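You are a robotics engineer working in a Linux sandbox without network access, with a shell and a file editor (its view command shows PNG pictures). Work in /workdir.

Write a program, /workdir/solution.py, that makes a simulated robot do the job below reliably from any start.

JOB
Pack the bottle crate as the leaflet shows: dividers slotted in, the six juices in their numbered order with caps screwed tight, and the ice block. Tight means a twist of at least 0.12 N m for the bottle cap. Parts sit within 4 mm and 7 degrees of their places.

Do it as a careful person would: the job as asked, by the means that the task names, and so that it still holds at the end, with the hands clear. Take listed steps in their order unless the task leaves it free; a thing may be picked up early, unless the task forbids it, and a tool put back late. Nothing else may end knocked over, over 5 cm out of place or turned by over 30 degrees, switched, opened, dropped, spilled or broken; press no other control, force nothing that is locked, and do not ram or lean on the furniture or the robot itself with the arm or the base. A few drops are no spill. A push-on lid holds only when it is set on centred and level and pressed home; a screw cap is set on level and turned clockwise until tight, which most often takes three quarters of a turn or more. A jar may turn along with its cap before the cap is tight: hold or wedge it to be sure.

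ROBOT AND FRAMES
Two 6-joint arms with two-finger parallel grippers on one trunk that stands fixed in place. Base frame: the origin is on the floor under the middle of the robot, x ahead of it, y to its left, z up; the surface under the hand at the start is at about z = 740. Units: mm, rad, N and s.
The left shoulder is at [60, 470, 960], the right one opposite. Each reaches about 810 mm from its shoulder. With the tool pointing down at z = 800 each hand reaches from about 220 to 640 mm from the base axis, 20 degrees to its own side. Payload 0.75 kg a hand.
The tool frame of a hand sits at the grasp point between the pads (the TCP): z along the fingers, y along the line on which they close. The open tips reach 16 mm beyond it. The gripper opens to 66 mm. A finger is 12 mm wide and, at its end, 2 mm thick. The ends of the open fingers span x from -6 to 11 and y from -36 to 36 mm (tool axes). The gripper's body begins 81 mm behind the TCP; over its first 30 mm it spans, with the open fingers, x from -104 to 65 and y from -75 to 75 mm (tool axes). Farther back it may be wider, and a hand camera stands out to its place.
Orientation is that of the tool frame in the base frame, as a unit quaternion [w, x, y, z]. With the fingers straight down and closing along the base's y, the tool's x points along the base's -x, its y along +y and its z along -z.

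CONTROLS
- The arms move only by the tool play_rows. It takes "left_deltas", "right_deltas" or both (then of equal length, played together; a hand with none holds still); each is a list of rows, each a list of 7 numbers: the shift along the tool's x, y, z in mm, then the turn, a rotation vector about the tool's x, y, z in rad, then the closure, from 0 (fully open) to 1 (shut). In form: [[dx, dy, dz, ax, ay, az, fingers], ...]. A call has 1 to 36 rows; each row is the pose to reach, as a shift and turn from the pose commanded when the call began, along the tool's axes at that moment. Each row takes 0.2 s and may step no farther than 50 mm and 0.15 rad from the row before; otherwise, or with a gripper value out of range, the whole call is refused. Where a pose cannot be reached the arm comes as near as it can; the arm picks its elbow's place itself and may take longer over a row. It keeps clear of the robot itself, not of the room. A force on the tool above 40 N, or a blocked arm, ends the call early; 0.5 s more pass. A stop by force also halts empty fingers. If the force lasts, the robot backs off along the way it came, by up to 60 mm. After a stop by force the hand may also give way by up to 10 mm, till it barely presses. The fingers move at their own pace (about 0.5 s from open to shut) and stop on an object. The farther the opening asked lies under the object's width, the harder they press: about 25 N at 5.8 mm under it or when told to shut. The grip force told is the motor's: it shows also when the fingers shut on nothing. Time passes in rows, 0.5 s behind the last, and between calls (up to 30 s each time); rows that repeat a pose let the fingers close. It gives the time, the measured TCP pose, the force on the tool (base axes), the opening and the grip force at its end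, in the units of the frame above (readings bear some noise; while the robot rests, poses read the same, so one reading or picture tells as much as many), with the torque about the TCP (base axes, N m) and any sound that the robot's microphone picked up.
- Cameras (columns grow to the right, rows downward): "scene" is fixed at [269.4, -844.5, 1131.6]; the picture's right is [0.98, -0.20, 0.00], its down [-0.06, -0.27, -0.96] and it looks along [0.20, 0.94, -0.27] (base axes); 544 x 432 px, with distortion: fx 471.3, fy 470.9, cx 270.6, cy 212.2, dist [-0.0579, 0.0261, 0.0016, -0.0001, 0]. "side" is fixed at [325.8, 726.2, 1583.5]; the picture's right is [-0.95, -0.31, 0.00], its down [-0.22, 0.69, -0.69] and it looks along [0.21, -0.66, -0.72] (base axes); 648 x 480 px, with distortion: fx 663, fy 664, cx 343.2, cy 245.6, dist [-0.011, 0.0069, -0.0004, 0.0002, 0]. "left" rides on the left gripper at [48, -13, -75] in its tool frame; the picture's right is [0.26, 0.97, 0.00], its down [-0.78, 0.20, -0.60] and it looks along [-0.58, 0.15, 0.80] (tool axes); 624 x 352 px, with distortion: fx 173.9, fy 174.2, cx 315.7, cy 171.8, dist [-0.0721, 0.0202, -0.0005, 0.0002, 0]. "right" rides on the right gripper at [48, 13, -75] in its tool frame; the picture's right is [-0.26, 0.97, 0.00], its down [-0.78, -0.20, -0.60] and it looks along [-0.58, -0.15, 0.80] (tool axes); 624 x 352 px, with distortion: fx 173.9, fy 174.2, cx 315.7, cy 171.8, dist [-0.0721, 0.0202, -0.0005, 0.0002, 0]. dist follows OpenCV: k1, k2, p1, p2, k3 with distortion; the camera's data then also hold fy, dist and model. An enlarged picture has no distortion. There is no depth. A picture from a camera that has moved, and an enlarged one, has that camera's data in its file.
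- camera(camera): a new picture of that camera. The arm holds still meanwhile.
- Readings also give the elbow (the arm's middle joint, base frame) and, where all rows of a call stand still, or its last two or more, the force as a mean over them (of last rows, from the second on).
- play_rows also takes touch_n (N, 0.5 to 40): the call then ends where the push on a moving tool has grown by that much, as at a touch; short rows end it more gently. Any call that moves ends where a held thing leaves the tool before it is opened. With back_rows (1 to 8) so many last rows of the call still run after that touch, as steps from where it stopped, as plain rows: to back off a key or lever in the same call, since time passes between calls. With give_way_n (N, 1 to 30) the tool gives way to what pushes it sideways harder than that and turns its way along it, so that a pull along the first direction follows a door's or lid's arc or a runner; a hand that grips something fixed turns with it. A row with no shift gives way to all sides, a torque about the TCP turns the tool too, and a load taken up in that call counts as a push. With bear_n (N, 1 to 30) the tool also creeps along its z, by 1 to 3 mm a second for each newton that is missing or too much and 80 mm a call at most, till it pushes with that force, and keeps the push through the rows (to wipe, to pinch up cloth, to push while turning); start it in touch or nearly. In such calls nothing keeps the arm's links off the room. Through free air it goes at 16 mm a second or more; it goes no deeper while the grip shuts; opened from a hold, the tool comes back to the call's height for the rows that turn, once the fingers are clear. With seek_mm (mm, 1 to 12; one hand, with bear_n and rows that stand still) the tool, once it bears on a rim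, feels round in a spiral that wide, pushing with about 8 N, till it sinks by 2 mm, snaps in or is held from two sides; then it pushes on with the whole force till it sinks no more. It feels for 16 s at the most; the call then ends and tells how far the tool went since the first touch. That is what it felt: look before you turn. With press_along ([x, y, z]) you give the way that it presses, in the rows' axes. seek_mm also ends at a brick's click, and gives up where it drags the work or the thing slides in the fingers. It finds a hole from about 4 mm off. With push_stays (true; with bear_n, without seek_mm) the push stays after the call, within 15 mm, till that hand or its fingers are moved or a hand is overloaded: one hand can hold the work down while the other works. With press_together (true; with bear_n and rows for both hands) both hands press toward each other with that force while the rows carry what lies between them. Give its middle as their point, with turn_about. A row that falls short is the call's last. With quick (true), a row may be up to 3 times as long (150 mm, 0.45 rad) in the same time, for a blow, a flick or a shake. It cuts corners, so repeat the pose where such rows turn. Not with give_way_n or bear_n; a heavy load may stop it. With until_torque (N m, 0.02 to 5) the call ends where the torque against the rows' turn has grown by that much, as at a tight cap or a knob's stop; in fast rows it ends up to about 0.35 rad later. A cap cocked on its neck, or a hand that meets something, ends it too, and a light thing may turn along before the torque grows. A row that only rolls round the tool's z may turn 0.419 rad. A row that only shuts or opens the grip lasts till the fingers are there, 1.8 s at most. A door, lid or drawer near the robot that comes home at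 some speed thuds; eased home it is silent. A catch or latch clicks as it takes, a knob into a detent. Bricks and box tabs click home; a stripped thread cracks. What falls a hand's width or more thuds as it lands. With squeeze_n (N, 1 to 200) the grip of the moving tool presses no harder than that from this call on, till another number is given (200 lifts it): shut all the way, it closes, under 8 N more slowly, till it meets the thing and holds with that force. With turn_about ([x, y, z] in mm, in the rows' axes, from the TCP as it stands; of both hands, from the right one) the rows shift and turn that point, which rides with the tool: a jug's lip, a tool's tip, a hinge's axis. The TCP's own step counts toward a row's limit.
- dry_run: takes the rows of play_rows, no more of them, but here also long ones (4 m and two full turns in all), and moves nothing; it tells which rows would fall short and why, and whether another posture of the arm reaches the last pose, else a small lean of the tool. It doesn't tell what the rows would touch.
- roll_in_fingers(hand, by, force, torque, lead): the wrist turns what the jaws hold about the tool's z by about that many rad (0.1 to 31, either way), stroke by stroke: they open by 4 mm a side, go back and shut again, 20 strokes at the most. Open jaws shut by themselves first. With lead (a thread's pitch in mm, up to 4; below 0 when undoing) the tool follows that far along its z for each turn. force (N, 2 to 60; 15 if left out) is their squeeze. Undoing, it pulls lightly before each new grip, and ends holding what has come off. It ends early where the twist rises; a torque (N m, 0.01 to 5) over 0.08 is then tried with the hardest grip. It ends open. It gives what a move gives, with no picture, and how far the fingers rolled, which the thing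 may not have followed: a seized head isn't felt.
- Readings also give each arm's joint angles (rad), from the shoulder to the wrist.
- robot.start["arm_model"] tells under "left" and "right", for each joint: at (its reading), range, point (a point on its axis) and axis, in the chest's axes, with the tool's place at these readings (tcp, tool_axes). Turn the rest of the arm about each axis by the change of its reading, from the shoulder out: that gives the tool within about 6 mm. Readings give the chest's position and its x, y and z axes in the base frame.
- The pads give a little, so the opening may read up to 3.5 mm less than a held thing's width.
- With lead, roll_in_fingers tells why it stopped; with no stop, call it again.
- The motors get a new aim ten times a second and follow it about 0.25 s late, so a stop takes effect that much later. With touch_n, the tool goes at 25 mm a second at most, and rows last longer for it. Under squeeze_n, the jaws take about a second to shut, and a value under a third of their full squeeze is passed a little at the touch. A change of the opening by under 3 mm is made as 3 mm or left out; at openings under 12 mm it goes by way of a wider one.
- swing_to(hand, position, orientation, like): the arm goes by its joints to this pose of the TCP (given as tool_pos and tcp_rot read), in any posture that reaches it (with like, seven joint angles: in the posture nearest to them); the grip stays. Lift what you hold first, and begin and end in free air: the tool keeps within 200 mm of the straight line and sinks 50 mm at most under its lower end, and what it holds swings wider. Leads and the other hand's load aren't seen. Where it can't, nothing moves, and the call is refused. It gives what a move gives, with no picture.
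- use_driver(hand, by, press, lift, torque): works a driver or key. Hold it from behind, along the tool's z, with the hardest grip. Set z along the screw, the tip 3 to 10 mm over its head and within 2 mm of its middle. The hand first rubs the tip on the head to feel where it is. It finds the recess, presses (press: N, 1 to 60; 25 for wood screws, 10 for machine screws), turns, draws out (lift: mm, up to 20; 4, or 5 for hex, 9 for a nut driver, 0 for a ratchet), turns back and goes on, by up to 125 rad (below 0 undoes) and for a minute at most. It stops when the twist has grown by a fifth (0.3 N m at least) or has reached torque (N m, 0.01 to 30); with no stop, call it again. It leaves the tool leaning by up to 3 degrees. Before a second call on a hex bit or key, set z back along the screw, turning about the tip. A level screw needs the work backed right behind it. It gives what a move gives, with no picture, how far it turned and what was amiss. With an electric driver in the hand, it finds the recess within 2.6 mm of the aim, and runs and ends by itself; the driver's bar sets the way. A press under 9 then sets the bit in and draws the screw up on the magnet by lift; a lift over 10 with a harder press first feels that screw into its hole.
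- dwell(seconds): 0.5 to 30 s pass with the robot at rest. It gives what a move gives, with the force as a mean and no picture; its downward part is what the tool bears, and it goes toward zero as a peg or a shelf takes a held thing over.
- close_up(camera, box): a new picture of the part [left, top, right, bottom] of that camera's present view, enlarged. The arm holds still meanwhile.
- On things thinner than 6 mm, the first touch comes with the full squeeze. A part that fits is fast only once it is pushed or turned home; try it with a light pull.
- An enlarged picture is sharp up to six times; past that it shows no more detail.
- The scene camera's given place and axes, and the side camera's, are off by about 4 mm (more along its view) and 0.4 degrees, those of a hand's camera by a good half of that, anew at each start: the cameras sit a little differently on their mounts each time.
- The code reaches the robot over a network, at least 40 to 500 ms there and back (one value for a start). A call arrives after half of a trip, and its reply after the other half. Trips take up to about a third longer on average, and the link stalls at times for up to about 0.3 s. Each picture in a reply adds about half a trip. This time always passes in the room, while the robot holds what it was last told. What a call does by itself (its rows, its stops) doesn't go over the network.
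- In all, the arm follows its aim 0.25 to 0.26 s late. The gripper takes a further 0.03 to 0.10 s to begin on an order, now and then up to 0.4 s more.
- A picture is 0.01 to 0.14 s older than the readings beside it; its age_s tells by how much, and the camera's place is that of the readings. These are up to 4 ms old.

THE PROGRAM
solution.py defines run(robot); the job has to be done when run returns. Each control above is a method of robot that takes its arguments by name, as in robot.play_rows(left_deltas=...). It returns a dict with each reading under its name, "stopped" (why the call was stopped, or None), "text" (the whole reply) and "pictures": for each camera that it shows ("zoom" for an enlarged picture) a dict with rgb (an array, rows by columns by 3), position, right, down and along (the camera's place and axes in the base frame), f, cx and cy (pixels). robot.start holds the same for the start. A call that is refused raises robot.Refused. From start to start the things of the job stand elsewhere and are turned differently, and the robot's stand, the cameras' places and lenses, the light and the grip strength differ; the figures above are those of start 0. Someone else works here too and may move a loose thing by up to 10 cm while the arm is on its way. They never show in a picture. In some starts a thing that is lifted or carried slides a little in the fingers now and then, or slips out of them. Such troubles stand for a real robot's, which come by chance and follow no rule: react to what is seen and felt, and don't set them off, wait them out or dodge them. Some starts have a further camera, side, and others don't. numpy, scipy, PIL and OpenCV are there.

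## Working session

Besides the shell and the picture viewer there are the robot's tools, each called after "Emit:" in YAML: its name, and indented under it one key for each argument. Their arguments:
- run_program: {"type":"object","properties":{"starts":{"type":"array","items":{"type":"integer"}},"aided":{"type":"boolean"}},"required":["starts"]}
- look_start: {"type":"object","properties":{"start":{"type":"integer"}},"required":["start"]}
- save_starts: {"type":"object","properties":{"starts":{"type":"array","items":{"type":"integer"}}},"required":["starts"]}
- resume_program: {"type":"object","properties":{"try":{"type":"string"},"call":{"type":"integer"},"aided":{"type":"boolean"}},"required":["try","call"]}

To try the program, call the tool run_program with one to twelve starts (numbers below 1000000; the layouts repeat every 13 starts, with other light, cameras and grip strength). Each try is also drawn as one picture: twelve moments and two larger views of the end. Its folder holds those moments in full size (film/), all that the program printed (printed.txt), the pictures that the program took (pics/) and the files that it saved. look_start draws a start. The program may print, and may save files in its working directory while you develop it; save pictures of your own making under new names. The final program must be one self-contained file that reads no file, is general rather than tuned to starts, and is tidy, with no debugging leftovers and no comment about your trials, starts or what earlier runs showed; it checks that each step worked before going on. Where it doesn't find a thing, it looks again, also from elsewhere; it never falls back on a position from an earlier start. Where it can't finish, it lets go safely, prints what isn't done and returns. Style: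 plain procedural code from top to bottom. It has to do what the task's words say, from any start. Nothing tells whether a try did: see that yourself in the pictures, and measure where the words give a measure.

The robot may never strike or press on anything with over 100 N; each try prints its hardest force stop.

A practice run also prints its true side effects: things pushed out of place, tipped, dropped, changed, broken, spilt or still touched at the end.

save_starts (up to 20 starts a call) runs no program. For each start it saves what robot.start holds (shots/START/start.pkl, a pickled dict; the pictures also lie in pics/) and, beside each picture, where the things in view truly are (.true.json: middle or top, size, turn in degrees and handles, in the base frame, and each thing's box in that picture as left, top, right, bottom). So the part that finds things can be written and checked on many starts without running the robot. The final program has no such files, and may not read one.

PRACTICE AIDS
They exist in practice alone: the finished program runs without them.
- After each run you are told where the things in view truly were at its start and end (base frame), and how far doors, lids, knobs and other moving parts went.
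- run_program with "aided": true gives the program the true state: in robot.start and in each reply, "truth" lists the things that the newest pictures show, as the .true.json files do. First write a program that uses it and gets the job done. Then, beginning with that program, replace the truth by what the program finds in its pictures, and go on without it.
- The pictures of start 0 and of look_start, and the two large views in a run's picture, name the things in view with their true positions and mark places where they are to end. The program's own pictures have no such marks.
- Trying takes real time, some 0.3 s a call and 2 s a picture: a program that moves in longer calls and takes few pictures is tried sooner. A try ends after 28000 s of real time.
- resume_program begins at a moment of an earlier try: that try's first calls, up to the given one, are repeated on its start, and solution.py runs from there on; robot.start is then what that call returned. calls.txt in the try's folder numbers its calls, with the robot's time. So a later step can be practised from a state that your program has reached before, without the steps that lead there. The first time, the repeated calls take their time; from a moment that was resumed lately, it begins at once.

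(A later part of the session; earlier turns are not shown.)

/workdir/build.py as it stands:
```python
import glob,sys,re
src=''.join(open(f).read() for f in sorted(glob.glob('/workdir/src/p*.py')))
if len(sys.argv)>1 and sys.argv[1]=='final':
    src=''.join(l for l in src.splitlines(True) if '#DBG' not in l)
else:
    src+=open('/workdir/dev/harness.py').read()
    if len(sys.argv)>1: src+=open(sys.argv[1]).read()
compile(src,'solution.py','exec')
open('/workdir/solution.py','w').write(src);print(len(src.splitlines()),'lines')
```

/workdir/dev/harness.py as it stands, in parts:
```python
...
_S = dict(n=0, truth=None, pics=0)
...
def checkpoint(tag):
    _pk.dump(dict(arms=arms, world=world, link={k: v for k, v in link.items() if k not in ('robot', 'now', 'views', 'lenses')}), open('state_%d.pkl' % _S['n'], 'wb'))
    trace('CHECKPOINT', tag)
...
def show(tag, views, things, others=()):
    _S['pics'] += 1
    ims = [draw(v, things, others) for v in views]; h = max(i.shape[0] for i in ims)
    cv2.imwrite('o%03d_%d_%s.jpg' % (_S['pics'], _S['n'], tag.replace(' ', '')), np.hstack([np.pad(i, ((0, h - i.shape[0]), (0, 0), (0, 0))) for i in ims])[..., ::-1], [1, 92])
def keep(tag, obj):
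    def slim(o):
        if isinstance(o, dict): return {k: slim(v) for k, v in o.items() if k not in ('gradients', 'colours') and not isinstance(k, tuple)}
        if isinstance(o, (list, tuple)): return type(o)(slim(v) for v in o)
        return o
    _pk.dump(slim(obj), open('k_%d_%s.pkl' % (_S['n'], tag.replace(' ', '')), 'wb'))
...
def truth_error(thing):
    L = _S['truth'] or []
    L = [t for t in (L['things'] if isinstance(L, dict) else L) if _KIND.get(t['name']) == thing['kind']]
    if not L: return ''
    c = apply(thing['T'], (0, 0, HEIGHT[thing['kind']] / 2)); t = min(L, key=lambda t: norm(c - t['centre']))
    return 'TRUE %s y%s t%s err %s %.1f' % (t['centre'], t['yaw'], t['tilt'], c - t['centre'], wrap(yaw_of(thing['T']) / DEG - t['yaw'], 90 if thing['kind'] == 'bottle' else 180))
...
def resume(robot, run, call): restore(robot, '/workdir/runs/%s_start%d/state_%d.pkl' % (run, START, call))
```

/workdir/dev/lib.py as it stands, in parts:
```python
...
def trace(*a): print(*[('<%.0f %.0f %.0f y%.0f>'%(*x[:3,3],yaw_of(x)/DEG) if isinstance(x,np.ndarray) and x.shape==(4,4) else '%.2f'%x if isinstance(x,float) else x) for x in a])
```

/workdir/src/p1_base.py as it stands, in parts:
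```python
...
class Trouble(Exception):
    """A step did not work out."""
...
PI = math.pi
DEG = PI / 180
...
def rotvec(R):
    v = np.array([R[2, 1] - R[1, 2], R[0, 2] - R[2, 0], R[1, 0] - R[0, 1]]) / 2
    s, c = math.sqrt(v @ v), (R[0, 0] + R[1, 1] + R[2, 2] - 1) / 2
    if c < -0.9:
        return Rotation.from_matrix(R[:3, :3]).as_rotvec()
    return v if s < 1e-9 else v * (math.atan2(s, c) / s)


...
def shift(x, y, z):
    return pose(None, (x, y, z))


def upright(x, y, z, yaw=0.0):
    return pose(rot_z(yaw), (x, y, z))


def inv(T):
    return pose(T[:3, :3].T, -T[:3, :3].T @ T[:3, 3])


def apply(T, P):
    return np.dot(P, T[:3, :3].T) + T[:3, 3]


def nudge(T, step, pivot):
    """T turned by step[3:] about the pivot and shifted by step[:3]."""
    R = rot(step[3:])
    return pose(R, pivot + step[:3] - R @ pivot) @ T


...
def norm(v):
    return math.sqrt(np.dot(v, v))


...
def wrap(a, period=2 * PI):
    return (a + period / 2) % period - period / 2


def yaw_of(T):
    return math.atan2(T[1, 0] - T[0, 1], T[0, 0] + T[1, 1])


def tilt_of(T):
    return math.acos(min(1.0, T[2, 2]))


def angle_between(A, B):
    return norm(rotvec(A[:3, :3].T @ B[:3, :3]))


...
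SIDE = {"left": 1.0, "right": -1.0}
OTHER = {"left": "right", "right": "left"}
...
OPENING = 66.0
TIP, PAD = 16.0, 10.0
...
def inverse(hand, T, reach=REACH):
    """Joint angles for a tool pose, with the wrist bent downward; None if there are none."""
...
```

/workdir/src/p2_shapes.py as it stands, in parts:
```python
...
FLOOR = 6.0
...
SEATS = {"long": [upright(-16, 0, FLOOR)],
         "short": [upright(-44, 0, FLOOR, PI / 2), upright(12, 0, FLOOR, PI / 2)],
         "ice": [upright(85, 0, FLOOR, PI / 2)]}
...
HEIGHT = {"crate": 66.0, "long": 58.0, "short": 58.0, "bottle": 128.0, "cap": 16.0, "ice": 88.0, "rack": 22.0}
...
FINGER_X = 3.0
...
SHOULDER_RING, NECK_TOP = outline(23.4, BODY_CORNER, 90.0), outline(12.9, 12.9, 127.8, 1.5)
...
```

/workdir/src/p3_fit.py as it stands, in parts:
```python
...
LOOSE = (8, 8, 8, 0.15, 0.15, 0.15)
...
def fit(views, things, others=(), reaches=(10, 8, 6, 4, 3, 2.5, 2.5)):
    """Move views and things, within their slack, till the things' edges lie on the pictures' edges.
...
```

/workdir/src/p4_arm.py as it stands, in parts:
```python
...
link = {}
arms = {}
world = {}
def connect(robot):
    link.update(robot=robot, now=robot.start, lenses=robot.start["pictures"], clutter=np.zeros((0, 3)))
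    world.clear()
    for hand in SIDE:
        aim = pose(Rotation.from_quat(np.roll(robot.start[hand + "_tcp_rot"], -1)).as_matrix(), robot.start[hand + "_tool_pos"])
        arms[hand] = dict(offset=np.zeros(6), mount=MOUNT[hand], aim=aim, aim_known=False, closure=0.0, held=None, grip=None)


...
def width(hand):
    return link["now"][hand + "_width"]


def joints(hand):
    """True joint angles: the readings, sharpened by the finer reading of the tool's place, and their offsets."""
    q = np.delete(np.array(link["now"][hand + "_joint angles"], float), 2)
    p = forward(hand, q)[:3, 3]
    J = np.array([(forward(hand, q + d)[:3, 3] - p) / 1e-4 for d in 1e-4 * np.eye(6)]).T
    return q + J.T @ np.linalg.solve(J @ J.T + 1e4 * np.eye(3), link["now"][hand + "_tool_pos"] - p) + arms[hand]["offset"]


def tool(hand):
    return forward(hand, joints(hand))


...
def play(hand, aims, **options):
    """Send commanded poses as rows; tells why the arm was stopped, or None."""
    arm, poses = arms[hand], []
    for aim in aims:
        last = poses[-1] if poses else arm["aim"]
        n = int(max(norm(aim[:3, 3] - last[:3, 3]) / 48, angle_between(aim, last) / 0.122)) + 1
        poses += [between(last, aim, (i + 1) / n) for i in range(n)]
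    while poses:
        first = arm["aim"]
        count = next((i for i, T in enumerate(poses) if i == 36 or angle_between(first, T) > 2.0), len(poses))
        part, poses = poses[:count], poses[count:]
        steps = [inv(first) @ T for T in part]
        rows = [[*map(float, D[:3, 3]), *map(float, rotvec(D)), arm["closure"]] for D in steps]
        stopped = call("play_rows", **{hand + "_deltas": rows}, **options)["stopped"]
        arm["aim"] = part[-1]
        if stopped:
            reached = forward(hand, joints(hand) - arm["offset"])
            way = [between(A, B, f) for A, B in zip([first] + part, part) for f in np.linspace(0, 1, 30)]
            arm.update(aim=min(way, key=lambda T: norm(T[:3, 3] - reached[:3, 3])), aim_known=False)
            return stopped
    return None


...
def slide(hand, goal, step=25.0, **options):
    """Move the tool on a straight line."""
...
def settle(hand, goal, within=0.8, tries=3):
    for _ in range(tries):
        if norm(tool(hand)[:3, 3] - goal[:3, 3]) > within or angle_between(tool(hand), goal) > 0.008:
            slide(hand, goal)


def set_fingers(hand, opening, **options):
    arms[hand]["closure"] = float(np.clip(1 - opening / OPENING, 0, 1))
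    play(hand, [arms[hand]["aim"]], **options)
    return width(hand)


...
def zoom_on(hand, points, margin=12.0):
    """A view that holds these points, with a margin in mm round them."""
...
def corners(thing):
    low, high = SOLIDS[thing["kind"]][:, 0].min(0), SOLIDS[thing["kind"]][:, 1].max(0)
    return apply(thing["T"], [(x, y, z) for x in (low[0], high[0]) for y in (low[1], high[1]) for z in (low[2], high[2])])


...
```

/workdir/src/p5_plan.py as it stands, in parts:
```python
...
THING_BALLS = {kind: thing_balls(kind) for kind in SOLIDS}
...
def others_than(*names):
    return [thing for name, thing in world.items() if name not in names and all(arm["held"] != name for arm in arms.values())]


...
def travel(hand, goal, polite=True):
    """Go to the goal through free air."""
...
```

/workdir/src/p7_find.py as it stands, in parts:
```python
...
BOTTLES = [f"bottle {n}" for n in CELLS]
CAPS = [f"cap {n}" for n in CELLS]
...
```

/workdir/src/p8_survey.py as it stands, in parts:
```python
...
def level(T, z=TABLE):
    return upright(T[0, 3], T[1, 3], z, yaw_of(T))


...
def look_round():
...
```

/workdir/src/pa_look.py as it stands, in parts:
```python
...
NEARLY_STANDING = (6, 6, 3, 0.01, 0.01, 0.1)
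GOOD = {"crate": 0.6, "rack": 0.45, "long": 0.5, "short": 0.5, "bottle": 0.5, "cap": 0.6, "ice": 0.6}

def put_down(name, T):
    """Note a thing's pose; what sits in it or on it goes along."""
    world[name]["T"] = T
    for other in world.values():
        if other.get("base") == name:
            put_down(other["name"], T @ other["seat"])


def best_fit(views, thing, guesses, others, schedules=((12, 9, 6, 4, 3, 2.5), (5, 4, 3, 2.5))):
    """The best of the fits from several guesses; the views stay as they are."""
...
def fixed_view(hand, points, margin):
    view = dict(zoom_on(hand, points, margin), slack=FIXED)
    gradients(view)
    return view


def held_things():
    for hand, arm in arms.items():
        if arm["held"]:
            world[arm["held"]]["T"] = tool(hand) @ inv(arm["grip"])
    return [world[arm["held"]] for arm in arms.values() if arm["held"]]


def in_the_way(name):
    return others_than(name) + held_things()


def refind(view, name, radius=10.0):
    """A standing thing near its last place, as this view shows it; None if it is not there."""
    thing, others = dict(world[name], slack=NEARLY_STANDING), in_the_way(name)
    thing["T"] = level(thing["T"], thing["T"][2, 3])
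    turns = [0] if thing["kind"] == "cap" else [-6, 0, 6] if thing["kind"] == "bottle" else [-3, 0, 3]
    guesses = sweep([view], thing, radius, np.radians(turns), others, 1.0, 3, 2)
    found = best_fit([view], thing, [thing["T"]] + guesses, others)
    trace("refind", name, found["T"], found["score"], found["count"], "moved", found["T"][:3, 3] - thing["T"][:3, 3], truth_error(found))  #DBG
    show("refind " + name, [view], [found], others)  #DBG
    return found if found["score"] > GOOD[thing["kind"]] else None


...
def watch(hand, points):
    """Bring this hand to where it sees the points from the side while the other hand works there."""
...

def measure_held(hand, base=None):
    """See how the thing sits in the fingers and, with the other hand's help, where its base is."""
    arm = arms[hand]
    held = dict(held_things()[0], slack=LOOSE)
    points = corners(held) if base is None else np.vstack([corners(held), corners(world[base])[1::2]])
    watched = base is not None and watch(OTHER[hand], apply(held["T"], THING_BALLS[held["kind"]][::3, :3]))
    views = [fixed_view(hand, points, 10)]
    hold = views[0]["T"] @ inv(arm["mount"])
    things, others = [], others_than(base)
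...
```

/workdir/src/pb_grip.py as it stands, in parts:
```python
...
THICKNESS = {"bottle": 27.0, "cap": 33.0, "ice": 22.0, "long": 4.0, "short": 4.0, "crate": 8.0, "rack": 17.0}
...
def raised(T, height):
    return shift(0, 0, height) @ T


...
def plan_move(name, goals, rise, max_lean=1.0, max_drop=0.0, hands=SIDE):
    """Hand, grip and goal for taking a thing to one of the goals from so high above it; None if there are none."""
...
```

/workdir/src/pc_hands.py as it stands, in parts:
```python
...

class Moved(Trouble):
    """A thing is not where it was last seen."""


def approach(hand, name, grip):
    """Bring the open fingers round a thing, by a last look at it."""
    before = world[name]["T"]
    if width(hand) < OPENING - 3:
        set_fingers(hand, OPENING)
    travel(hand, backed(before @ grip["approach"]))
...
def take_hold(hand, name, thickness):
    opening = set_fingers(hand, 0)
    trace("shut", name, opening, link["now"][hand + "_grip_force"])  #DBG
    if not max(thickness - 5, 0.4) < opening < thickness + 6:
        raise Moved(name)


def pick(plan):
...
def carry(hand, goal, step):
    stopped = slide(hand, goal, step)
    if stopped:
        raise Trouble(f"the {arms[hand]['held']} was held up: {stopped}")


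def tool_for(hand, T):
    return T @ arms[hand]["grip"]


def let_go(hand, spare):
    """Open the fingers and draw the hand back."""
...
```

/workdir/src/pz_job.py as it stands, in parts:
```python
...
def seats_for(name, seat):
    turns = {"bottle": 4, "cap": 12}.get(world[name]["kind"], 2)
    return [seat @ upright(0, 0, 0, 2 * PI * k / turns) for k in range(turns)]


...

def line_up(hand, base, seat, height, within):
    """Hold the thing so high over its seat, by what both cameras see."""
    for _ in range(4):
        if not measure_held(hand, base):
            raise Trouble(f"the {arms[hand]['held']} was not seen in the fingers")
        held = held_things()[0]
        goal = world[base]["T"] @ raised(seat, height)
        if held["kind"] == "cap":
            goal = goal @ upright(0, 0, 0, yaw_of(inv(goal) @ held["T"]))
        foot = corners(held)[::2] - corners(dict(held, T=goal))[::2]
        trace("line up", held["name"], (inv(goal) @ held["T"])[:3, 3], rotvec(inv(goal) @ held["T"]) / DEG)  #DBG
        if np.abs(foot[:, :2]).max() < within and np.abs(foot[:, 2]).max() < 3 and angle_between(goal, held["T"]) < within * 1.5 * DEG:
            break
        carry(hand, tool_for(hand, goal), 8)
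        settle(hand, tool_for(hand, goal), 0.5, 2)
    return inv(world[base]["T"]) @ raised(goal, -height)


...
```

```bash
cd /workdir && cat runs/017_start0/out.txt | grep -v lowered | sed 's/\.0,/,/g;s/\.0]/]/g' | cut -c1-260 | head -70
```

```text
#477 t669 c1 relaxed q5 2.737 lag 0.0005 [0.05, 0.26, 0.01] [0.3, -1.3, 4.9] capz 116.7 32.00 [('bott', [320, -58, 773], -80, 0), ('juic', [301, -103, 810], 7, 0), ('bott', [301, -103, 870], -113, 0)]
#479 t670 c1 open q5 2.739 lag -0.0015 [0.11, 0.01, -0.01] [0, -1, 0.3] capz 116.6 42.00 [('bott', [320, -58, 773], -80, 0), ('juic', [301, -103, 810], 7, 0), ('bott', [301, -103, 870], -113, 0)]
#482 t678 c1 back q5 -0.455 lag -0.0075 [0.01, 0, -0.06] [-0.6, -1.1, 0.5] capz 114.5 42.00 [('bott', [320, -58, 773], -80, 0), ('juic', [301, -103, 810], 7, 0), ('bott', [301, -103, 870], -113, 0)]
#486 t682 c1 shut q5 -0.462 lag 0.0015 [0.14, 0.01, 0.01] [-0.4, -0.7, -0.6] capz 117.6 32.00 [('bott', [320, -58, 773], -80, 0), ('juic', [301, -103, 811], 7, 0), ('bott', [301, -103, 871], -113, 0)]
#486 t682 c1 CHECKPOINT regrip
#488 t684 c1 turn q5 -0.375 lag 0.0045 [-0.16, 0.19, 0.02] [0.4, 1.5, 0.3] capz 118.0 32.00 [('bott', [320, -58, 773], -80, 0), ('juic', [301, -102, 811], 2, 0), ('bott', [300, -102, 871], -118, 0)]
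#490 t686 c1 turn q5 -0.288 lag 0.0075 [-0.24, 0.29, 0.05] [0.8, 3, 0.3] capz 118.3 32.00 [('bott', [320, -58, 773], -80, 0), ('juic', [300, -101, 811], -3, 0), ('bott', [299, -101, 872], -123, 0)]
#492 t688 c1 turn q5 -0.195 lag 0.0045 [0.03, 0.15, 0.03] [-1.3, 0.6, -0.3] capz 118.6 32.00 [('bott', [320, -58, 773], -80, 0), ('juic', [300, -101, 811], -3, 0), ('bott', [300, -101, 872], -128, 0)]
#494 t690 c1 turn q5 -0.106 lag 0.0055 [0.05, 0.12, 0.01] [-1.1, 0, -1.4] capz 118.9 32.00 [('bott', [320, -58, 773], -80, 0), ('juic', [300, -102, 812], -6, 0), ('bott', [300, -101, 872], -133, 0)]
#496 t692 c1 turn q5 -0.017 lag 0.0065 [0.13, 0.12, 0.04] [-0.9, -1.6, 0.1] capz 118.8 32.00 [('bott', [320, -58, 773], -80, 0), ('juic', [300, -102, 812], -7, 0), ('bott', [300, -101, 872], -138, 0)]
#498 t694 c1 turn q5 0.075 lag 0.0045 [0.13, 0.08, 0.02] [-1.6, -0.9, -0.1] capz 118.9 32.00 [('bott', [320, -58, 773], -80, 0), ('juic', [300, -102, 812], -7, 1), ('bott', [300, -101, 872], -143, 0)]
#500 t696 c1 turn q5 0.168 lag 0.0015 [0.02, 0.14, -0.01] [-0.1, 1.5, -3.2] capz 119.1 32.00 [('bott', [320, -58, 773], -80, 0), ('juic', [300, -102, 812], -7, 0), ('bott', [300, -101, 873], -149, 0)]
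#502 t698 c1 turn q5 0.250 lag 0.0095 [0.11, -0.16, 0.06] [0.2, -1.4, -5.1] capz 119.4 32.00 [('bott', [320, -58, 773], -80, 0), ('juic', [300, -102, 813], -7, 0), ('bott', [300, -102, 873], -153, 0)]
#504 t700 c1 turn q5 0.348 lag 0.0015 [-0.03, 0.08, -0.02] [-0.4, -0.2, -3.4] capz 119.5 32.00 [('bott', [320, -58, 773], -80, 0), ('juic', [300, -102, 813], -7, 1), ('bott', [300, -102, 873], -159, 0)]
#506 t702 c1 turn q5 0.430 lag 0.0095 [0.05, -0.15, 0.08] [-1.5, -1.9, -3.9] capz 119.7 32.00 [('bott', [320, -58, 773], -80, 0), ('juic', [300, -102, 813], -7, 0), ('bott', [300, -102, 873], -164, 0)]
#508 t704 c1 turn q5 0.513 lag 0.0165 [0.03, -0.19, 0.05] [-1.5, -1.4, -5] capz 119.8 32.00 [('bott', [320, -58, 773], -80, 0), ('juic', [300, -102, 813], -7, 1), ('bott', [301, -102, 873], -169, 1)]
#510 t706 c1 turn q5 0.606 lag 0.0135 [-0.12, -0.07, 0.06] [-1.3, -0.6, -3.7] capz 120.0 32.00 [('bott', [320, -58, 773], -80, 0), ('juic', [300, -102, 813], -6, 1), ('bott', [301, -102, 873], -174, 1)]
#512 t708 c1 turn q5 0.697 lag 0.0125 [-0.4, 0.09, 0.07] [0.7, 1.3, -2] capz 120.0 32.00 [('bott', [320, -58, 773], -80, 0), ('juic', [300, -102, 813], -6, 1), ('bott', [301, -102, 873], -179, 1)]
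#514 t710 c1 turn q5 0.793 lag 0.0065 [0.07, -0.19, 0.1] [-0.4, -0.8, -4] capz 120.0 32.00 [('bott', [320, -58, 773], -80, 0), ('juic', [300, -102, 814], -6, 1), ('bott', [301, -103, 873], 175, 1)]
#516 t712 c1 turn q5 0.883 lag 0.0065 [-0.11, -0.09, 0.08] [-1.4, -2.6, -3.1] capz 120.2 32.00 [('bott', [320, -58, 773], -80, 0), ('juic', [300, -102, 814], -6, 1), ('bott', [301, -103, 874], 170, 1)]
#518 t714 c1 turn q5 0.974 lag 0.0055 [-0.37, 0.18, 0.02] [0.3, 0.7, -2.5] capz 119.9 32.00 [('bott', [320, -58, 773], -80, 0), ('juic', [300, -102, 814], -5, 1), ('bott', [302, -103, 873], 165, 1)]
#520 t716 c1 turn q5 1.056 lag 0.0135 [-0.39, 0.07, 0.07] [-0.7, 0.9, -2.6] capz 119.9 32.00 [('bott', [320, -58, 773], -80, 0), ('juic', [300, -102, 814], -5, 1), ('bott', [302, -103, 873], 160, 2)]
#522 t718 c1 turn q5 1.144 lag 0.0155 [-0.47, 0.06, 0.04] [1.8, 0.7, -1.9] capz 119.9 32.00 [('bott', [320, -58, 773], -80, 0), ('juic', [300, -102, 814], -5, 1), ('bott', [302, -103, 873], 155, 2)]
#524 t720 c1 turn q5 1.236 lag 0.0135 [-0.48, 0.08, 0.02] [1.1, 1.7, -1.4] capz 119.9 32.00 [('bott', [320, -58, 773], -80, 0), ('juic', [300, -102, 814], -5, 2), ('bott', [302, -103, 873], 150, 2)]
#526 t722 c1 turn q5 1.334 lag 0.0055 [-0.11, 0.1, 0.01] [-1.8, -1.5, -2.8] capz 119.9 32.00 [('bott', [320, -58, 773], -80, 0), ('juic', [301, -102, 814], -4, 1), ('bott', [301, -104, 873], 144, 2)]
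#528 t724 c1 turn q5 1.426 lag 0.0035 [-0.14, 0.12, 0.04] [-2.2, -1.6, -2.5] capz 119.9 32.00 [('bott', [320, -58, 773], -80, 0), ('juic', [301, -102, 814], -4, 1), ('bott', [301, -104, 873], 139, 2)]
#530 t726 c1 turn q5 1.515 lag 0.0045 [-0.38, 0.25, -0.02] [0.1, 1.5, -2.1] capz 119.8 32.00 [('bott', [320, -58, 773], -80, 0), ('juic', [301, -102, 814], -3, 2), ('bott', [301, -104, 873], 134, 2)]
#532 t728 c1 turn q5 1.597 lag 0.0125 [-0.29, 0.08, 0.03] [0.3, -0.6, -3.4] capz 119.8 32.00 [('bott', [321, -58, 773], -80, 0), ('juic', [301, -102, 814], -3, 2), ('bott', [301, -104, 873], 129, 2)]
#534 t730 c1 turn q5 1.692 lag 0.0075 [-0.42, 0.35, 0.02] [-0.3, 1.1, -1.7] capz 119.4 32.00 [('bott', [321, -58, 773], -80, 0), ('juic', [301, -102, 813], -3, 2), ('bott', [301, -104, 873], 124, 2)]
#536 t732 c1 turn q5 1.781 lag 0.0085 [-0.32, 0.28, 0.04] [-0.7, 0.1, -3.5] capz 119.4 32.00 [('bott', [321, -58, 773], -80, 0), ('juic', [301, -102, 814], -3, 2), ('bott', [301, -104, 873], 119, 2)]
#538 t734 c1 turn q5 1.866 lag 0.0135 [-0.36, 0.3, 0.05] [-0.2, 1.7, -2.6] capz 119.5 32.00 [('bott', [321, -58, 773], -80, 0), ('juic', [300, -102, 814], -4, 2), ('bott', [300, -104, 873], 114, 2)]
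#540 t736 c1 turn q5 1.959 lag 0.0105 [-0.34, 0.33, 0.11] [-0.9, 0.2, -2.6] capz 119.7 32.00 [('bott', [321, -58, 773], -80, 0), ('juic', [300, -102, 814], -6, 1), ('bott', [299, -103, 873], 109, 1)]
#542 t738 c1 turn q5 2.044 lag 0.0155 [-0.19, 0.25, 0.18] [-1.3, -2.4, -4.5] capz 119.9 32.00 [('bott', [321, -58, 773], -80, 0), ('juic', [300, -102, 814], -7, 1), ('bott', [299, -103, 873], 104, 1)]
#544 t740 c1 turn q5 2.131 lag 0.0185 [-0.03, 0.24, 0.2] [-1.2, -0.3, -5.1] capz 120.1 32.00 [('bott', [321, -58, 773], -80, 0), ('juic', [300, -102, 814], -7, 1), ('bott', [299, -103, 873], 99, 1)]
#546 t742 c1 turn q5 2.206 lag 0.0335 [-0.05, 0.12, 0.24] [-0.8, -1, -6] capz 120.3 32.00 [('bott', [321, -58, 773], -80, 0), ('juic', [300, -102, 814], -8, 1), ('bott', [299, -102, 873], 95, 1)]
#546 t742 c1 CHECKPOINT turned
#546 t742 c1 END
```

```bash
cd /workdir && cat > dev/t3.py <<'E'
def dev_run(robot):
    resume(robot,'017',546)
    hand='right';base='bottle 3'
    def rep(tag):
        zoom_on(hand,corners(held_things()[0]),30)
        L=_S['truth'];L=L['things'] if isinstance(L,dict) else L
        near=[(t['centre'],t['yaw'],t['tilt']) for t in L if norm(np.array(t['centre'][:2])-(299,-102))<10 or 'crate' in t['name']]
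        n=link['now']
        trace(tag,'q5 %.0f lag %.4f'%(joints(hand)[5]/DEG,inverse(hand,arms[hand]['aim'],np.inf)[5]-n[hand+'_joint angles'][6]),n[hand+'_moment'][2],n[hand+'_contact_force'],'capz %.1f'%(held_things()[0]['T'][2,3]-746),near)
    play(hand,[arms[hand]['aim']@upright(0,0,2*i,0) for i in (1,2,3,4,4,4)]); rep('down')
    for k in range(8):
        play(hand,[arms[hand]['aim']@upright(0,0,0.0,0.025*i) for i in (1,2,3,3,3)])
        rep('turn')
    checkpoint('turned')
    for k in range(14):
        play(hand,[arms[hand]['aim']@upright(0,0,0.0,-0.04*i) for i in (1,2,3,3,3)])
        rep('back')
E
python3 build.py dev/t3.py
```

```text
1871 lines
```

Emit:
resume_program:
  try: "017_start0"
  call: 546
  aided: true

```text
start 0: the program ran to its end; ended at 789 s after 46 calls; force stops 0; side effects: day cap1 is still touched; picture: runs/018_start0/film.png
truly, at the start (base frame, mm): bottle crate middle [534.0, 115.0, 773.0], turned -81.0 degrees; long divider middle [673.0, -109.0, 775.0], turned -97.0 degrees; short divider middle [601.0, -100.0, 775.0], turned -97.0 degrees; short divider middle [637.0, -104.0, 775.0], turned -97.0 degrees; ice block middle [375.0, 202.0, 784.0], turned 69.0 degrees; juice bottle middle [460.0, 304.0, 804.0], turned -113.0 degrees; juice bottle middle [659.0, 149.0, 804.0], turned -120.0 degrees; juice bottle middle [662.0, 376.0, 804.0], turned 92.0 degrees; juice bottle middle [623.0, 304.0, 804.0], turned -6.0 degrees; juice bottle middle [303.0, 249.0, 804.0], turned -87.0 degrees; juice bottle middle [552.0, 287.0, 804.0], turned -13.0 degrees; bottle cap middle [452.0, -168.0, 748.0], turned -1.0 degrees; bottle cap middle [372.0, -19.0, 748.0], turned 37.0 degrees; bottle cap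 middle [361.0, 62.0, 748.0], turned 12.0 degrees; bottle cap middle [678.0, -262.0, 748.0], turned -79.0 degrees; bottle cap middle [536.0, -217.0, 748.0], turned 158.0 degrees
truly, at the end (base frame, mm): bottle crate middle [321.0, -57.0, 773.0], turned -81.0 degrees; long divider middle [319.0, -41.0, 775.0], turned -81.0 degrees; short divider middle [323.0, -69.0, 775.0], turned -171.0 degrees; short divider middle [314.0, -14.0, 775.0], turned -171.0 degrees; ice block middle [375.0, 202.0, 784.0], turned 69.0 degrees; juice bottle middle [281.0, 8.0, 810.0], turned -171.0 degrees; juice bottle middle [292.0, -47.0, 810.0], turned -170.0 degrees; juice bottle middle [301.0, -101.0, 810.0], turned 27.0 degrees; juice bottle middle [338.0, 17.0, 810.0], turned -81.0 degrees; juice bottle middle [345.0, -37.0, 810.0], turned -77.0 degrees; juice bottle middle [356.0, -92.0, 810.0], turned 11.0 degrees; bottle cap middle [452.0, -168.0, 748.0], turned -1.0 degrees; bottle cap middle [301.0, -101.0, 870.0], turned 176.0 degrees; bottle cap middle [252.0, -240.0, 748.0], turned 103.0 degrees; bottle cap middle [678.0, -262.0, 748.0], turned -79.0 degrees; bottle cap middle [536.0, -217.0, 748.0], turned 158.0 degrees
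```

```bash
cd /workdir && cat runs/018_start0/out.txt | grep -v lowered | sed 's/\.0,/,/g;s/\.0]/]/g' | cut -c1-260 | head -70
```

```text
#548 t744 c1 down q5 128 lag 0.0092 0.06 [-1.6, -2.5, 2.9] capz 119.6 [([321, -58, 773], -80, 0), ([300, -101, 814], -9, 0), ([300, -101, 873], 94, 0)]
#550 t746 c1 turn q5 131 lag 0.0282 0.21 [-2.1, -1.8, 1.9] capz 119.4 [([321, -58, 773], -80, 0), ([300, -101, 813], -9, 0), ([300, -101, 873], 90, 0)]
#552 t748 c1 turn q5 135 lag 0.0282 0.24 [-3, -3.7, 1.1] capz 119.2 [([321, -58, 773], -81, 0), ([300, -101, 813], -10, 0), ([300, -101, 872], 86, 0)]
#554 t750 c1 turn q5 139 lag 0.0442 0.36 [-1.8, -0.5, 2.2] capz 118.9 [([321, -58, 773], -81, 0), ([300, -101, 813], -10, 0), ([300, -101, 872], 85, 0)]
#556 t752 c1 turn q5 143 lag 0.0402 0.35 [-1.2, -1.6, 0.8] capz 118.7 [([321, -58, 773], -81, 0), ([300, -101, 813], -11, 0), ([300, -101, 872], 85, 0)]
#558 t755 c1 turn q5 148 lag 0.0402 0.34 [-0.7, 0.2, 0.7] capz 118.6 [([321, -58, 773], -81, 0), ([300, -101, 813], -11, 0), ([300, -101, 872], 84, 0)]
#560 t757 c1 turn q5 152 lag 0.0442 0.35 [-1.7, -0.4, 1.7] capz 118.4 [([321, -58, 773], -81, 0), ([300, -101, 813], -12, 0), ([300, -101, 872], 84, 0)]
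#562 t759 c1 turn q5 156 lag 0.0452 0.36 [-1.4, -1.7, 0.4] capz 118.4 [([321, -58, 773], -81, 0), ([300, -101, 812], -12, 0), ([300, -101, 872], 83, 0)]
#564 t761 c1 turn q5 160 lag 0.0442 0.40 [-1.2, -1.3, 0.2] capz 118.3 [([321, -58, 773], -81, 0), ([300, -101, 812], -12, 0), ([300, -101, 872], 83, 0)]
#564 t761 c1 CHECKPOINT turned
#566 t763 c1 back q5 157 lag -0.0198 -0.16 [-1.6, -1.9, 1.6] capz 118.3 [([321, -58, 773], -81, 0), ([300, -101, 812], -12, 0), ([300, -101, 871], 86, 0)]
#568 t765 c1 back q5 149 lag -0.0028 -0.02 [-0.5, 0.6, -0.2] capz 117.7 [([321, -58, 773], -81, 0), ([301, -101, 812], -5, 0), ([301, -101, 871], 94, 0)]
#570 t767 c1 back q5 142 lag -0.0018 0.01 [-2.5, -3.6, -1.9] capz 117.6 [([321, -58, 773], -81, 0), ([302, -102, 811], 2, 0), ([302, -102, 871], 101, 0)]
#572 t768 c1 back q5 135 lag 0.0002 -0.01 [-1.6, -0.9, -1.5] capz 117.5 [([321, -58, 773], -81, 0), ([302, -102, 811], 9, 1), ([302, -102, 871], 108, 1)]
#574 t770 c1 back q5 129 lag -0.0068 0.00 [-0.8, 0, -1] capz 117.3 [([321, -58, 773], -81, 0), ([302, -102, 811], 16, 1), ([301, -101, 871], 114, 1)]
#576 t773 c1 back q5 122 lag -0.0128 -0.05 [-1.3, -0.9, -1] capz 116.9 [([321, -58, 773], -81, 0), ([300, -101, 811], 22, 1), ([300, -100, 870], 121, 1)]
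#578 t774 c1 back q5 116 lag -0.0298 -0.20 [-2.4, -0.8, 0.3] capz 116.6 [([321, -58, 773], -81, 0), ([300, -101, 811], 28, 0), ([300, -101, 870], 127, 0)]
#580 t776 c1 back q5 109 lag -0.0298 -0.21 [-1.6, 0, 0.1] capz 116.8 [([321, -58, 773], -81, 0), ([300, -101, 811], 28, 0), ([300, -101, 870], 134, 0)]
#582 t778 c1 back q5 102 lag -0.0208 -0.15 [-1.1, 0.1, -0.3] capz 116.7 [([321, -57, 773], -81, 0), ([300, -101, 810], 28, 0), ([300, -101, 870], 141, 0)]
#584 t780 c1 back q5 95 lag -0.0128 -0.07 [-0.8, -0.1, -0.5] capz 116.7 [([321, -57, 773], -81, 0), ([301, -101, 810], 28, 0), ([301, -101, 870], 148, 0)]
#586 t782 c1 back q5 88 lag -0.0108 -0.05 [-3.3, -1.4, -2.2] capz 116.6 [([321, -57, 773], -81, 0), ([301, -101, 810], 27, 0), ([301, -101, 870], 156, 0)]
#588 t784 c1 back q5 81 lag -0.0158 -0.06 [-1.5, -0.7, -1.2] capz 116.7 [([321, -57, 773], -81, 0), ([301, -101, 810], 27, 0), ([301, -101, 870], 162, 0)]
#590 t786 c1 back q5 74 lag -0.0078 -0.01 [-3.6, -3.3, -3] capz 116.7 [([321, -57, 773], -81, 0), ([301, -101, 810], 27, 0), ([301, -101, 870], 169, 0)]
#592 t788 c1 back q5 67 lag -0.0098 0.00 [-2.1, -2.6, -2.5] capz 116.8 [([321, -57, 773], -81, 0), ([301, -101, 810], 27, 0), ([301, -101, 870], 176, 0)]
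#592 t788 c1 END
```

```bash
cd /workdir && python3 - <<'E'
p='src/pa_look.py';s=open(p).read()
i=s.index('def measure_held(')
s=s[:i]+'''def look_into_crate(hand, points):
    """This hand's view of the points and the crate and, where it can be had, the other hand's."""
    watched = watch(OTHER[hand], points)
    views = [fixed_view(hand, np.vstack([points, corners(world["crate"])[1::2]]), 10)]
    own = refind(views[0], "crate")
    if own:
        put_down("crate", own["T"])
    if watched:
        side = fixed_view(OTHER[hand], np.vstack([points, corners(world["crate"])]), 10)
        seen = refind(side, "crate")
        if seen:
            views.append(dict(side, T=world["crate"]["T"] @ inv(seen["T"]) @ side["T"], slack=(2, 2, 2, 0.005, 0.005, 0.005)))
    if not own and len(views) < 2:
        raise Moved("crate")
    return views


def fit_held(hand, views):
    """The held thing as the views show it, allowing for some sliding in the fingers."""
    held, hold = dict(world[arms[hand]["held"]], slack=LOOSE), views[0]["T"] @ inv(arms[hand]["mount"])
    slips = [(0, 0, 0, 0, 0, 0), (0, 0, 5, 0, 0, 0), (0, 0, -5, 0, 0, 0), (4, 0, 0, 0, 0, 0), (-4, 0, 0, 0, 0, 0), (0, 0, 0, 0, 0.09, 0), (0, 0, 0, 0, -0.09, 0)]
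    guesses = [hold @ nudge(inv(arms[hand]["grip"]), np.array(step), np.array([FINGER_X, 0, PAD])) for step in slips]
    return best_fit(views, held, guesses, others_than())


def fit_standing(views, name, turns=(0.0,)):
    """A bottle that stands on the crate's floor, as the views show it."""
    seat = level(world[name]["seat"], FLOOR)
    guesses = [world["crate"]["T"] @ seat @ upright(0, 0, 0, turn) for turn in turns]
    return best_fit(views, dict(world[name], slack=(2, 2, 0.5, 0.01, 0.01, 0.1)), guesses, in_the_way(name), ((6, 5, 4, 3, 2.5),))


def refine_together(views, things):
    """Fit the things and the crate to all views at once; notes where the crate is."""
    crate = dict(world["crate"], slack=NEARLY_STANDING)
    fit(views, [crate] + things, in_the_way(None), (4, 3, 2.5, 2.5))
    put_down("crate", crate["T"])
    show("fit " + things[0]["name"], views, [crate] + things, in_the_way(None))  #DBG


def measure_held(hand, over_crate=False, bottle=None):
    """See how the thing sits in the fingers and where the crate, and a bottle in it, lie under it."""
    arm = arms[hand]
    if width(hand) < 0.5 * THICKNESS[world[arm["held"]]["kind"]] - 1:
        raise Dropped(arm["held"])
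    points = apply(held_things()[0]["T"], THING_BALLS[held_things()[0]["kind"]][::3, :3])
    if bottle:
        points = np.vstack([points, apply(world[bottle]["T"], NECK_TOP[::2, :3])])
    views = look_into_crate(hand, points) if over_crate else [fixed_view(hand, points, 10)]
    things = [fit_held(hand, views)] + ([fit_standing(views, bottle)] if bottle else [])
    if over_crate:
        refine_together(views, things)
    held, hold = things[0], views[0]["T"] @ inv(arm["mount"])
    trace("held", held["name"], [round(t["score"], 2) for t in things], len(views), "in hand", (inv(hold) @ held["T"] @ arm["grip"])[:3, 3],  #DBG
          rotvec(inv(hold) @ held["T"] @ arm["grip"]) / DEG, *[truth_error(t) for t in things])  #DBG
    if held["score"] < 0.8 * GOOD[held["kind"]]:
        keep("held", (views, things, in_the_way(None), hold))  #DBG
        return False
    arm["grip"] = inv(held["T"]) @ hold
    if bottle and things[1]["score"] > 0.8 * GOOD["bottle"]:
        world[bottle].update(T=things[1]["T"], seat=inv(world["crate"]["T"]) @ things[1]["T"])
    return True


'''
s=s.replace('''def put_down(name, T):''','''class Moved(Trouble):
    """A thing is not where it was last seen."""


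class Dropped(Moved):
    """A thing has left the fingers."""


def put_down(name, T):''')
s=s.replace('''    trace("refind", name, found["T"], found["score"], found["count"], "moved", found["T"][:3, 3] - thing["T"][:3, 3], truth_error(found))  #DBG
    show("refind " + name, [view], [found], others)  #DBG
''','''    if name != "crate" or found["score"] < 0.85 or found["count"] < 100:  #DBG
        trace("refind", name, view["hand"], found["T"], found["score"], found["count"], "moved", found["T"][:3, 3] - thing["T"][:3, 3], truth_error(found))  #DBG
        show("refind " + name, [view], [found], others)  #DBG
''')
open(p,'w').write(s)

p='src/pc_hands.py';s=open(p).read()
s=s.replace('''class Moved(Trouble):
    """A thing is not where it was last seen."""


''','')
open(p,'w').write(s)

p='src/p4_arm.py';s=open(p).read()
s=s.replace('''        n = int(max(norm(aim[:3, 3] - last[:3, 3]) / 48, angle_between(aim, last) / 0.122)) + 1
''','''        only_rolls = np.allclose(aim[:3, 2:], last[:3, 2:], 0, 1e-7)
        n = int(max(norm(aim[:3, 3] - last[:3, 3]) / 48, angle_between(aim, last) / (0.4 if only_rolls else 0.122))) + 1
''')
s=s.replace("if i == 36 or angle_between(first, T) > 2.0)","if i == 36 or angle_between(first, T) > 2.7)")
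open(p,'w').write(s)

p='src/pz_job.py';s=open(p).read()
i=s.index('def line_up(')
s=s[:i]+'''# ---------------------------------------------------------------- putting things in

def off_seat(hand, base, seat):
    """The held thing's pose in the frame of this seat; a cap's turn about its own axis does not count."""
    D = inv(world[base]["T"] @ seat) @ held_things()[0]["T"]
    return D @ upright(0, 0, 0, -yaw_of(D)) if world[arms[hand]["held"]]["kind"] == "cap" else D


def hold_at(hand, base, seat):
    """The tool pose that brings the held thing to the seat."""
    return tool_for(hand, held_things()[0]["T"] @ inv(off_seat(hand, base, seat)))


def check_held(hand, base):
    for _ in range(2):
        if measure_held(hand, True, None if base == "crate" else base):
            return
        carry(hand, raised(tool(hand), 6), 6)
    raise Trouble(f"the {arms[hand]['held']} was not seen in the fingers")


def line_up(hand, base, seat, within):
    """Hold the thing at this seat in the air, by what both cameras see."""
    for _ in range(4):
        check_held(hand, base)
        D = off_seat(hand, base, seat)
        foot = corners(dict(held_things()[0], T=np.eye(4)))[::2]
        error = np.abs(apply(D, foot) - foot).max(0)
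        trace("line up", D[:3, 3], rotvec(D) / DEG)  #DBG
        if error[:2].max() < within and error[2] < 2 + within and angle_between(D, np.eye(4)) < within * 1.5 * DEG:
            return
        goal = hold_at(hand, base, seat)
        carry(hand, goal, 8)
        settle(hand, goal, 0.5 * within, 2)


def lower(hand, base, seat, step):
    """Bring the held thing to the seat; tells how far it stays above it."""
    goal = hold_at(hand, base, seat)
    carry(hand, goal, step)
    trace("lowered", seat[2, 3], tool(hand)[:3, 3] - goal[:3, 3], link["now"][hand + "_contact_force"])  #DBG
    return tool(hand)[2, 3] - goal[2, 3]


def enter(hand, seat):
    """Line the held thing up over its seat in the crate and ease its foot in."""
    kind = world[arms[hand]["held"]]["kind"]
    for x, y in SEARCH:
        line_up(hand, "crate", shift(x, y, RIM + 8) @ seat, AIM[kind])
        if lower(hand, "crate", shift(x, y, RIM - 12) @ seat, 5) < 3.5:
            check_held(hand, "crate")
            D = off_seat(hand, "crate", raised(seat, RIM - 12))
            trace("entered", D[:3, 3], rotvec(D) / DEG)  #DBG
            if D[2, 3] < 6 and tilt_of(D) < 3.5 * DEG:
                return
        carry(hand, raised(tool(hand), RIM + 10 - off_seat(hand, "crate", seat)[2, 3]), 8)
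    raise Trouble(f"the {arms[hand]['held']} does not go in")


def seat_error(hand, name, seat):
    """How a thing that was let go in the crate lies in the frame of its seat; None if it is not seen there."""
    thing = dict(world[name], slack=(2, 2, 6, 0.05, 0.05, 0.1))
    points = THING_BALLS[thing["kind"]][::2, :3]
    views = look_into_crate(hand, apply(thing["T"], points[points[:, 2] > 50]))
    guesses = [world["crate"]["T"] @ raised(seat, z) for z in (0, 6, 12)]
    thing = best_fit(views, thing, guesses, in_the_way(name), ((6, 5, 4, 3, 2.5),))
    refine_together(views, [thing])
    D = inv(world["crate"]["T"] @ seat) @ thing["T"]
    trace("seated", name, len(views), D[:3, 3], rotvec(D) / DEG, thing["score"], thing["count"], thing["spread"][:3], truth_error(thing))  #DBG
    return D if thing["score"] > 0.8 * GOOD[thing["kind"]] else None


def plan_into_crate(name, seat):
    kind = world[name]["kind"]
    return plan_move(name, seats_for(name, world["crate"]["T"] @ seat), RISE[kind], max_drop=24 if kind == "ice" else 0)


def put_in_crate(plan):
    name, hand, seat = plan["name"], plan["hand"], inv(world["crate"]["T"]) @ plan["goal"]
    kind = world[name]["kind"]
    pick(plan)
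    travel(hand, tool_for(hand, raised(plan["goal"], RISE[kind])))
    if RISE[kind] > RIM + 8:
        line_up(hand, "crate", raised(seat, RISE[kind]), 4.0)
        lower(hand, "crate", raised(seat, RIM + 8), 15)
    enter(hand, seat)
    lower(hand, "crate", raised(seat, plan["drop"] + 12), 10)
    lower(hand, "crate", raised(seat, plan["drop"] - 2), 5)
    let_go(hand, 6 if plan["drop"] else 10)
    world[name].update(base="crate", seat=seat)
    put_down(name, world["crate"]["T"] @ seat)
    set_fingers(hand, OPENING)
    seat_error(hand, name, seat)


# ---------------------------------------------------------------- screwing caps on

CAP_ON, CAP_TIGHT = 119.0, 115.5
LEAD = 0.47
PRESS = 5.0
ROLL = 2.65
WRIST_STIFFNESS = 8.5
TIGHT = 0.28


def roll_of(hand):
    """The wrist's angle, clockwise from above."""
    return -SIDE[hand] * joints(hand)[5]


def twist(hand, angle, sink=0.0):
    """Push the tool so far down, then turn it clockwise; tells the torque against it."""
    aim = arms[hand]["aim"] @ shift(0, 0, sink)
    steps = int(abs(angle) / 0.39) + 1
    stopped = play(hand, [aim] * (sink != 0) + [aim @ upright(0, 0, 0, angle * min(i + 1, steps) / steps) for i in range(steps + 1)])
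    if stopped:
        raise Trouble(f"the {hand} hand was stopped while turning: {stopped}")
    lag = -SIDE[hand] * (inverse(hand, arms[hand]["aim"], np.inf)[5] - link["now"][hand + "_joint angles"][6])
    return (WRIST_STIFFNESS * lag + link["now"][hand + "_moment"][2]) / 2


def regrip(hand):
    """Let go of the cap, wind the wrist back and grip it again."""
    twist(hand, 0.0, -PRESS)
    set_fingers(hand, THICKNESS["cap"] + 9)
    twist(hand, -ROLL - roll_of(hand))
    take_hold(hand, arms[hand]["held"], THICKNESS["cap"])
    twist(hand, 0.0, PRESS)


def tighten(hand, turned=0.0):
    """Turn the cap till it is tight; tells by how much, or None if it never gets tight."""
    torques = [0.0]
    while turned < 15:
        step = 0.1 if torques[-1] > 0.13 else 0.3 if turned > 6.2 else 1.05
        if roll_of(hand) + step > ROLL + 0.1 or (turned < 6.2 and roll_of(hand) > ROLL - 0.6):
            regrip(hand)
        torques.append(twist(hand, step, LEAD * step * (turned < 7.5)))
        turned += step
        if torques[-1] > TIGHT or min(torques[-4:]) > 0.19:
            trace("tight", turned, np.round(torques, 2).tolist(), "z", tool(hand)[2, 3], link["now"][hand + "_contact_force"])  #DBG
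            return turned
    return None


def twist_in_cell(hand, bottle, turns):
    """How far the bottle under the hand is turned in its cell, anticlockwise; None if that can't be seen."""
    views = look_into_crate(hand, apply(world[bottle]["T"], SHOULDER_RING[::2, :3]))
    found = fit_standing(views, bottle, turns)
    refine_together(views, [found])
    trace("twist", bottle, len(views), found["score"], found["count"], found["spread"][5] / DEG, wrap(yaw_of(inv(world["crate"]["T"]) @ found["T"]), PI / 2) / DEG, truth_error(found))  #DBG
    if found["score"] < 0.8 * GOOD["bottle"]:
        return None
    world[bottle].update(T=found["T"], seat=inv(world["crate"]["T"]) @ found["T"])
    return wrap(yaw_of(world[bottle]["seat"]), PI / 2)


def straighten(hand, bottle):
    """Turn a bottle that went round with its cap back to square; tells whether the cap stayed tight."""
    before, roll = twist_in_cell(hand, bottle, np.radians([-20, -26, -14, -8, 0])), roll_of(hand)
    askew = before
    for extra in (0.1, 0.02, 0.02):
        if askew is None or abs(askew) < 2.5 * DEG:
            break
        torque = twist(hand, askew + math.copysign(extra, askew), -0.5 * PRESS * (extra > 0.05))
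        askew = twist_in_cell(hand, bottle, (-askew, -0.5 * askew, 0.0))
        trace("back", torque, (roll - roll_of(hand)) / DEG, "lost", (roll - roll_of(hand) - (askew or 0) + before) / DEG)  #DBG
    return True


def plan_cap(bottle, cap):
    return plan_move(cap, seats_for(cap, raised(world[bottle]["T"], CAP_ON)), 35, max_lean=0.01)


def screw_on(plan, bottle):
    hand, cap, seat = plan["hand"], plan["name"], shift(0, 0, CAP_ON)
    pick(plan)
    above = tool_for(hand, raised(plan["goal"], 30))
    travel(hand, above @ upright(0, 0, 0, -ROLL + SIDE[hand] * inverse(hand, above)[5]))
    for x, y in SEARCH:
        line_up(hand, bottle, shift(x, y, 22) @ seat, AIM["cap"])
        if lower(hand, bottle, shift(x, y, -PRESS) @ seat, 4) < PRESS + 4:
            break
        lower(hand, bottle, raised(seat, 22), 8)
    else:
        raise Trouble(f"the cap does not go on the {bottle}")
    if not tighten(hand):
        raise Trouble(f"the cap of the {bottle} does not get tight")
    arms[hand].update(held=None, grip=None)
    world[cap].update(base=bottle, seat=shift(0, 0, CAP_TIGHT), T=raised(world[bottle]["T"], CAP_TIGHT))
    straighten(hand, bottle)
    twist(hand, 0.0, -0.5 * PRESS)
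    set_fingers(hand, THICKNESS["cap"] + 9)
    slide(hand, raised(tool(hand), 45), 15)


def run(robot):
    connect(robot)
    look_round()
'''
s=s.replace('''AIM = {''','''RIM = HEIGHT["crate"] - FLOOR
RISE = {"long": RIM + 8, "short": RIM + 8, "bottle": 138.0, "ice": 142.0}
SEARCH = ((0, 0), (0, 0), (1.2, 0), (-1.2, 0), (0, 1.2), (0, -1.2))
AIM = {''')
open(p,'w').write(s)
E
cat > dev/t3.py <<'E'
def dev_run(robot):
    resume(robot,'014',392)
    for bottle in BOTTLES[:3]:
        plans=[p for p in (plan_cap(bottle,c) for c in CAPS if not world[c].get('base')) if p]
        screw_on(min(plans,key=lambda p:p['cost']),bottle); checkpoint('cap')
    put_in_crate(plan_into_crate('ice',SEATS['ice'][0]))
E
python3 build.py dev/t3.py
```

```text
2031 lines
```

Emit:
resume_program:
  try: "014_start0"
  call: 392
  aided: true

```text
start 0: the program ran to its end; ended at 629 s after 31 calls; force stops 0; side effects: day cap4 is still touched; picture: runs/019_start0/film.png
truly, at the start (base frame, mm): bottle crate middle [534.0, 115.0, 773.0], turned -81.0 degrees; long divider middle [673.0, -109.0, 775.0], turned -97.0 degrees; short divider middle [601.0, -100.0, 775.0], turned -97.0 degrees; short divider middle [637.0, -104.0, 775.0], turned -97.0 degrees; ice block middle [375.0, 202.0, 784.0], turned 69.0 degrees; juice bottle middle [460.0, 304.0, 804.0], turned -113.0 degrees; juice bottle middle [659.0, 149.0, 804.0], turned -120.0 degrees; juice bottle middle [662.0, 376.0, 804.0], turned 92.0 degrees; juice bottle middle [623.0, 304.0, 804.0], turned -6.0 degrees; juice bottle middle [303.0, 249.0, 804.0], turned -87.0 degrees; juice bottle middle [552.0, 287.0, 804.0], turned -13.0 degrees; bottle cap middle [452.0, -168.0, 748.0],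 turned -1.0 degrees; bottle cap middle [372.0, -19.0, 748.0], turned 37.0 degrees; bottle cap middle [361.0, 62.0, 748.0], turned 12.0 degrees; bottle cap middle [678.0, -262.0, 748.0], turned -79.0 degrees; bottle cap middle [536.0, -217.0, 748.0], turned 158.0 degrees
truly, at the end (base frame, mm): bottle crate middle [320.0, -59.0, 773.0], turned -80.0 degrees; long divider middle [317.0, -43.0, 775.0], turned -80.0 degrees; short divider middle [322.0, -70.0, 775.0], turned -170.0 degrees; short divider middle [312.0, -15.0, 775.0], turned -171.0 degrees; ice block middle [375.0, 202.0, 784.0], turned 69.0 degrees; juice bottle middle [280.0, 7.0, 810.0], turned -171.0 degrees; juice bottle middle [290.0, -48.0, 810.0], turned -170.0 degrees; juice bottle middle [300.0, -103.0, 810.0], turned 10.0 degrees; juice bottle middle [336.0, 16.0, 810.0], turned -81.0 degrees; juice bottle middle [344.0, -38.0, 810.0], turned -77.0 degrees; juice bottle middle [355.0, -93.0, 810.0], turned 11.0 degrees; bottle cap middle [452.0, -168.0, 748.0], turned -1.0 degrees; bottle cap middle [371.0, -240.0, 748.0], turned 31.0 degrees; bottle cap middle [252.0, -240.0, 748.0], turned 103.0 degrees; bottle cap middle [678.0, -262.0, 748.0], turned -79.0 degrees; bottle cap middle [425.0, 74.0, 934.0], turned -19.0 degrees
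EXC , line 1797, in lower
    carry(hand, goal, step)
    ~~~~~^^^^^^^^^^^^^^^^^^
  File "solution.py", line 1535, in carry
    stopped = slide(hand, goal, step)
  File "solution.py", line 630, in slide
    raise Trouble(f"the {hand} arm does not reach")
<run_path>.Trouble: the right arm does not reach
```

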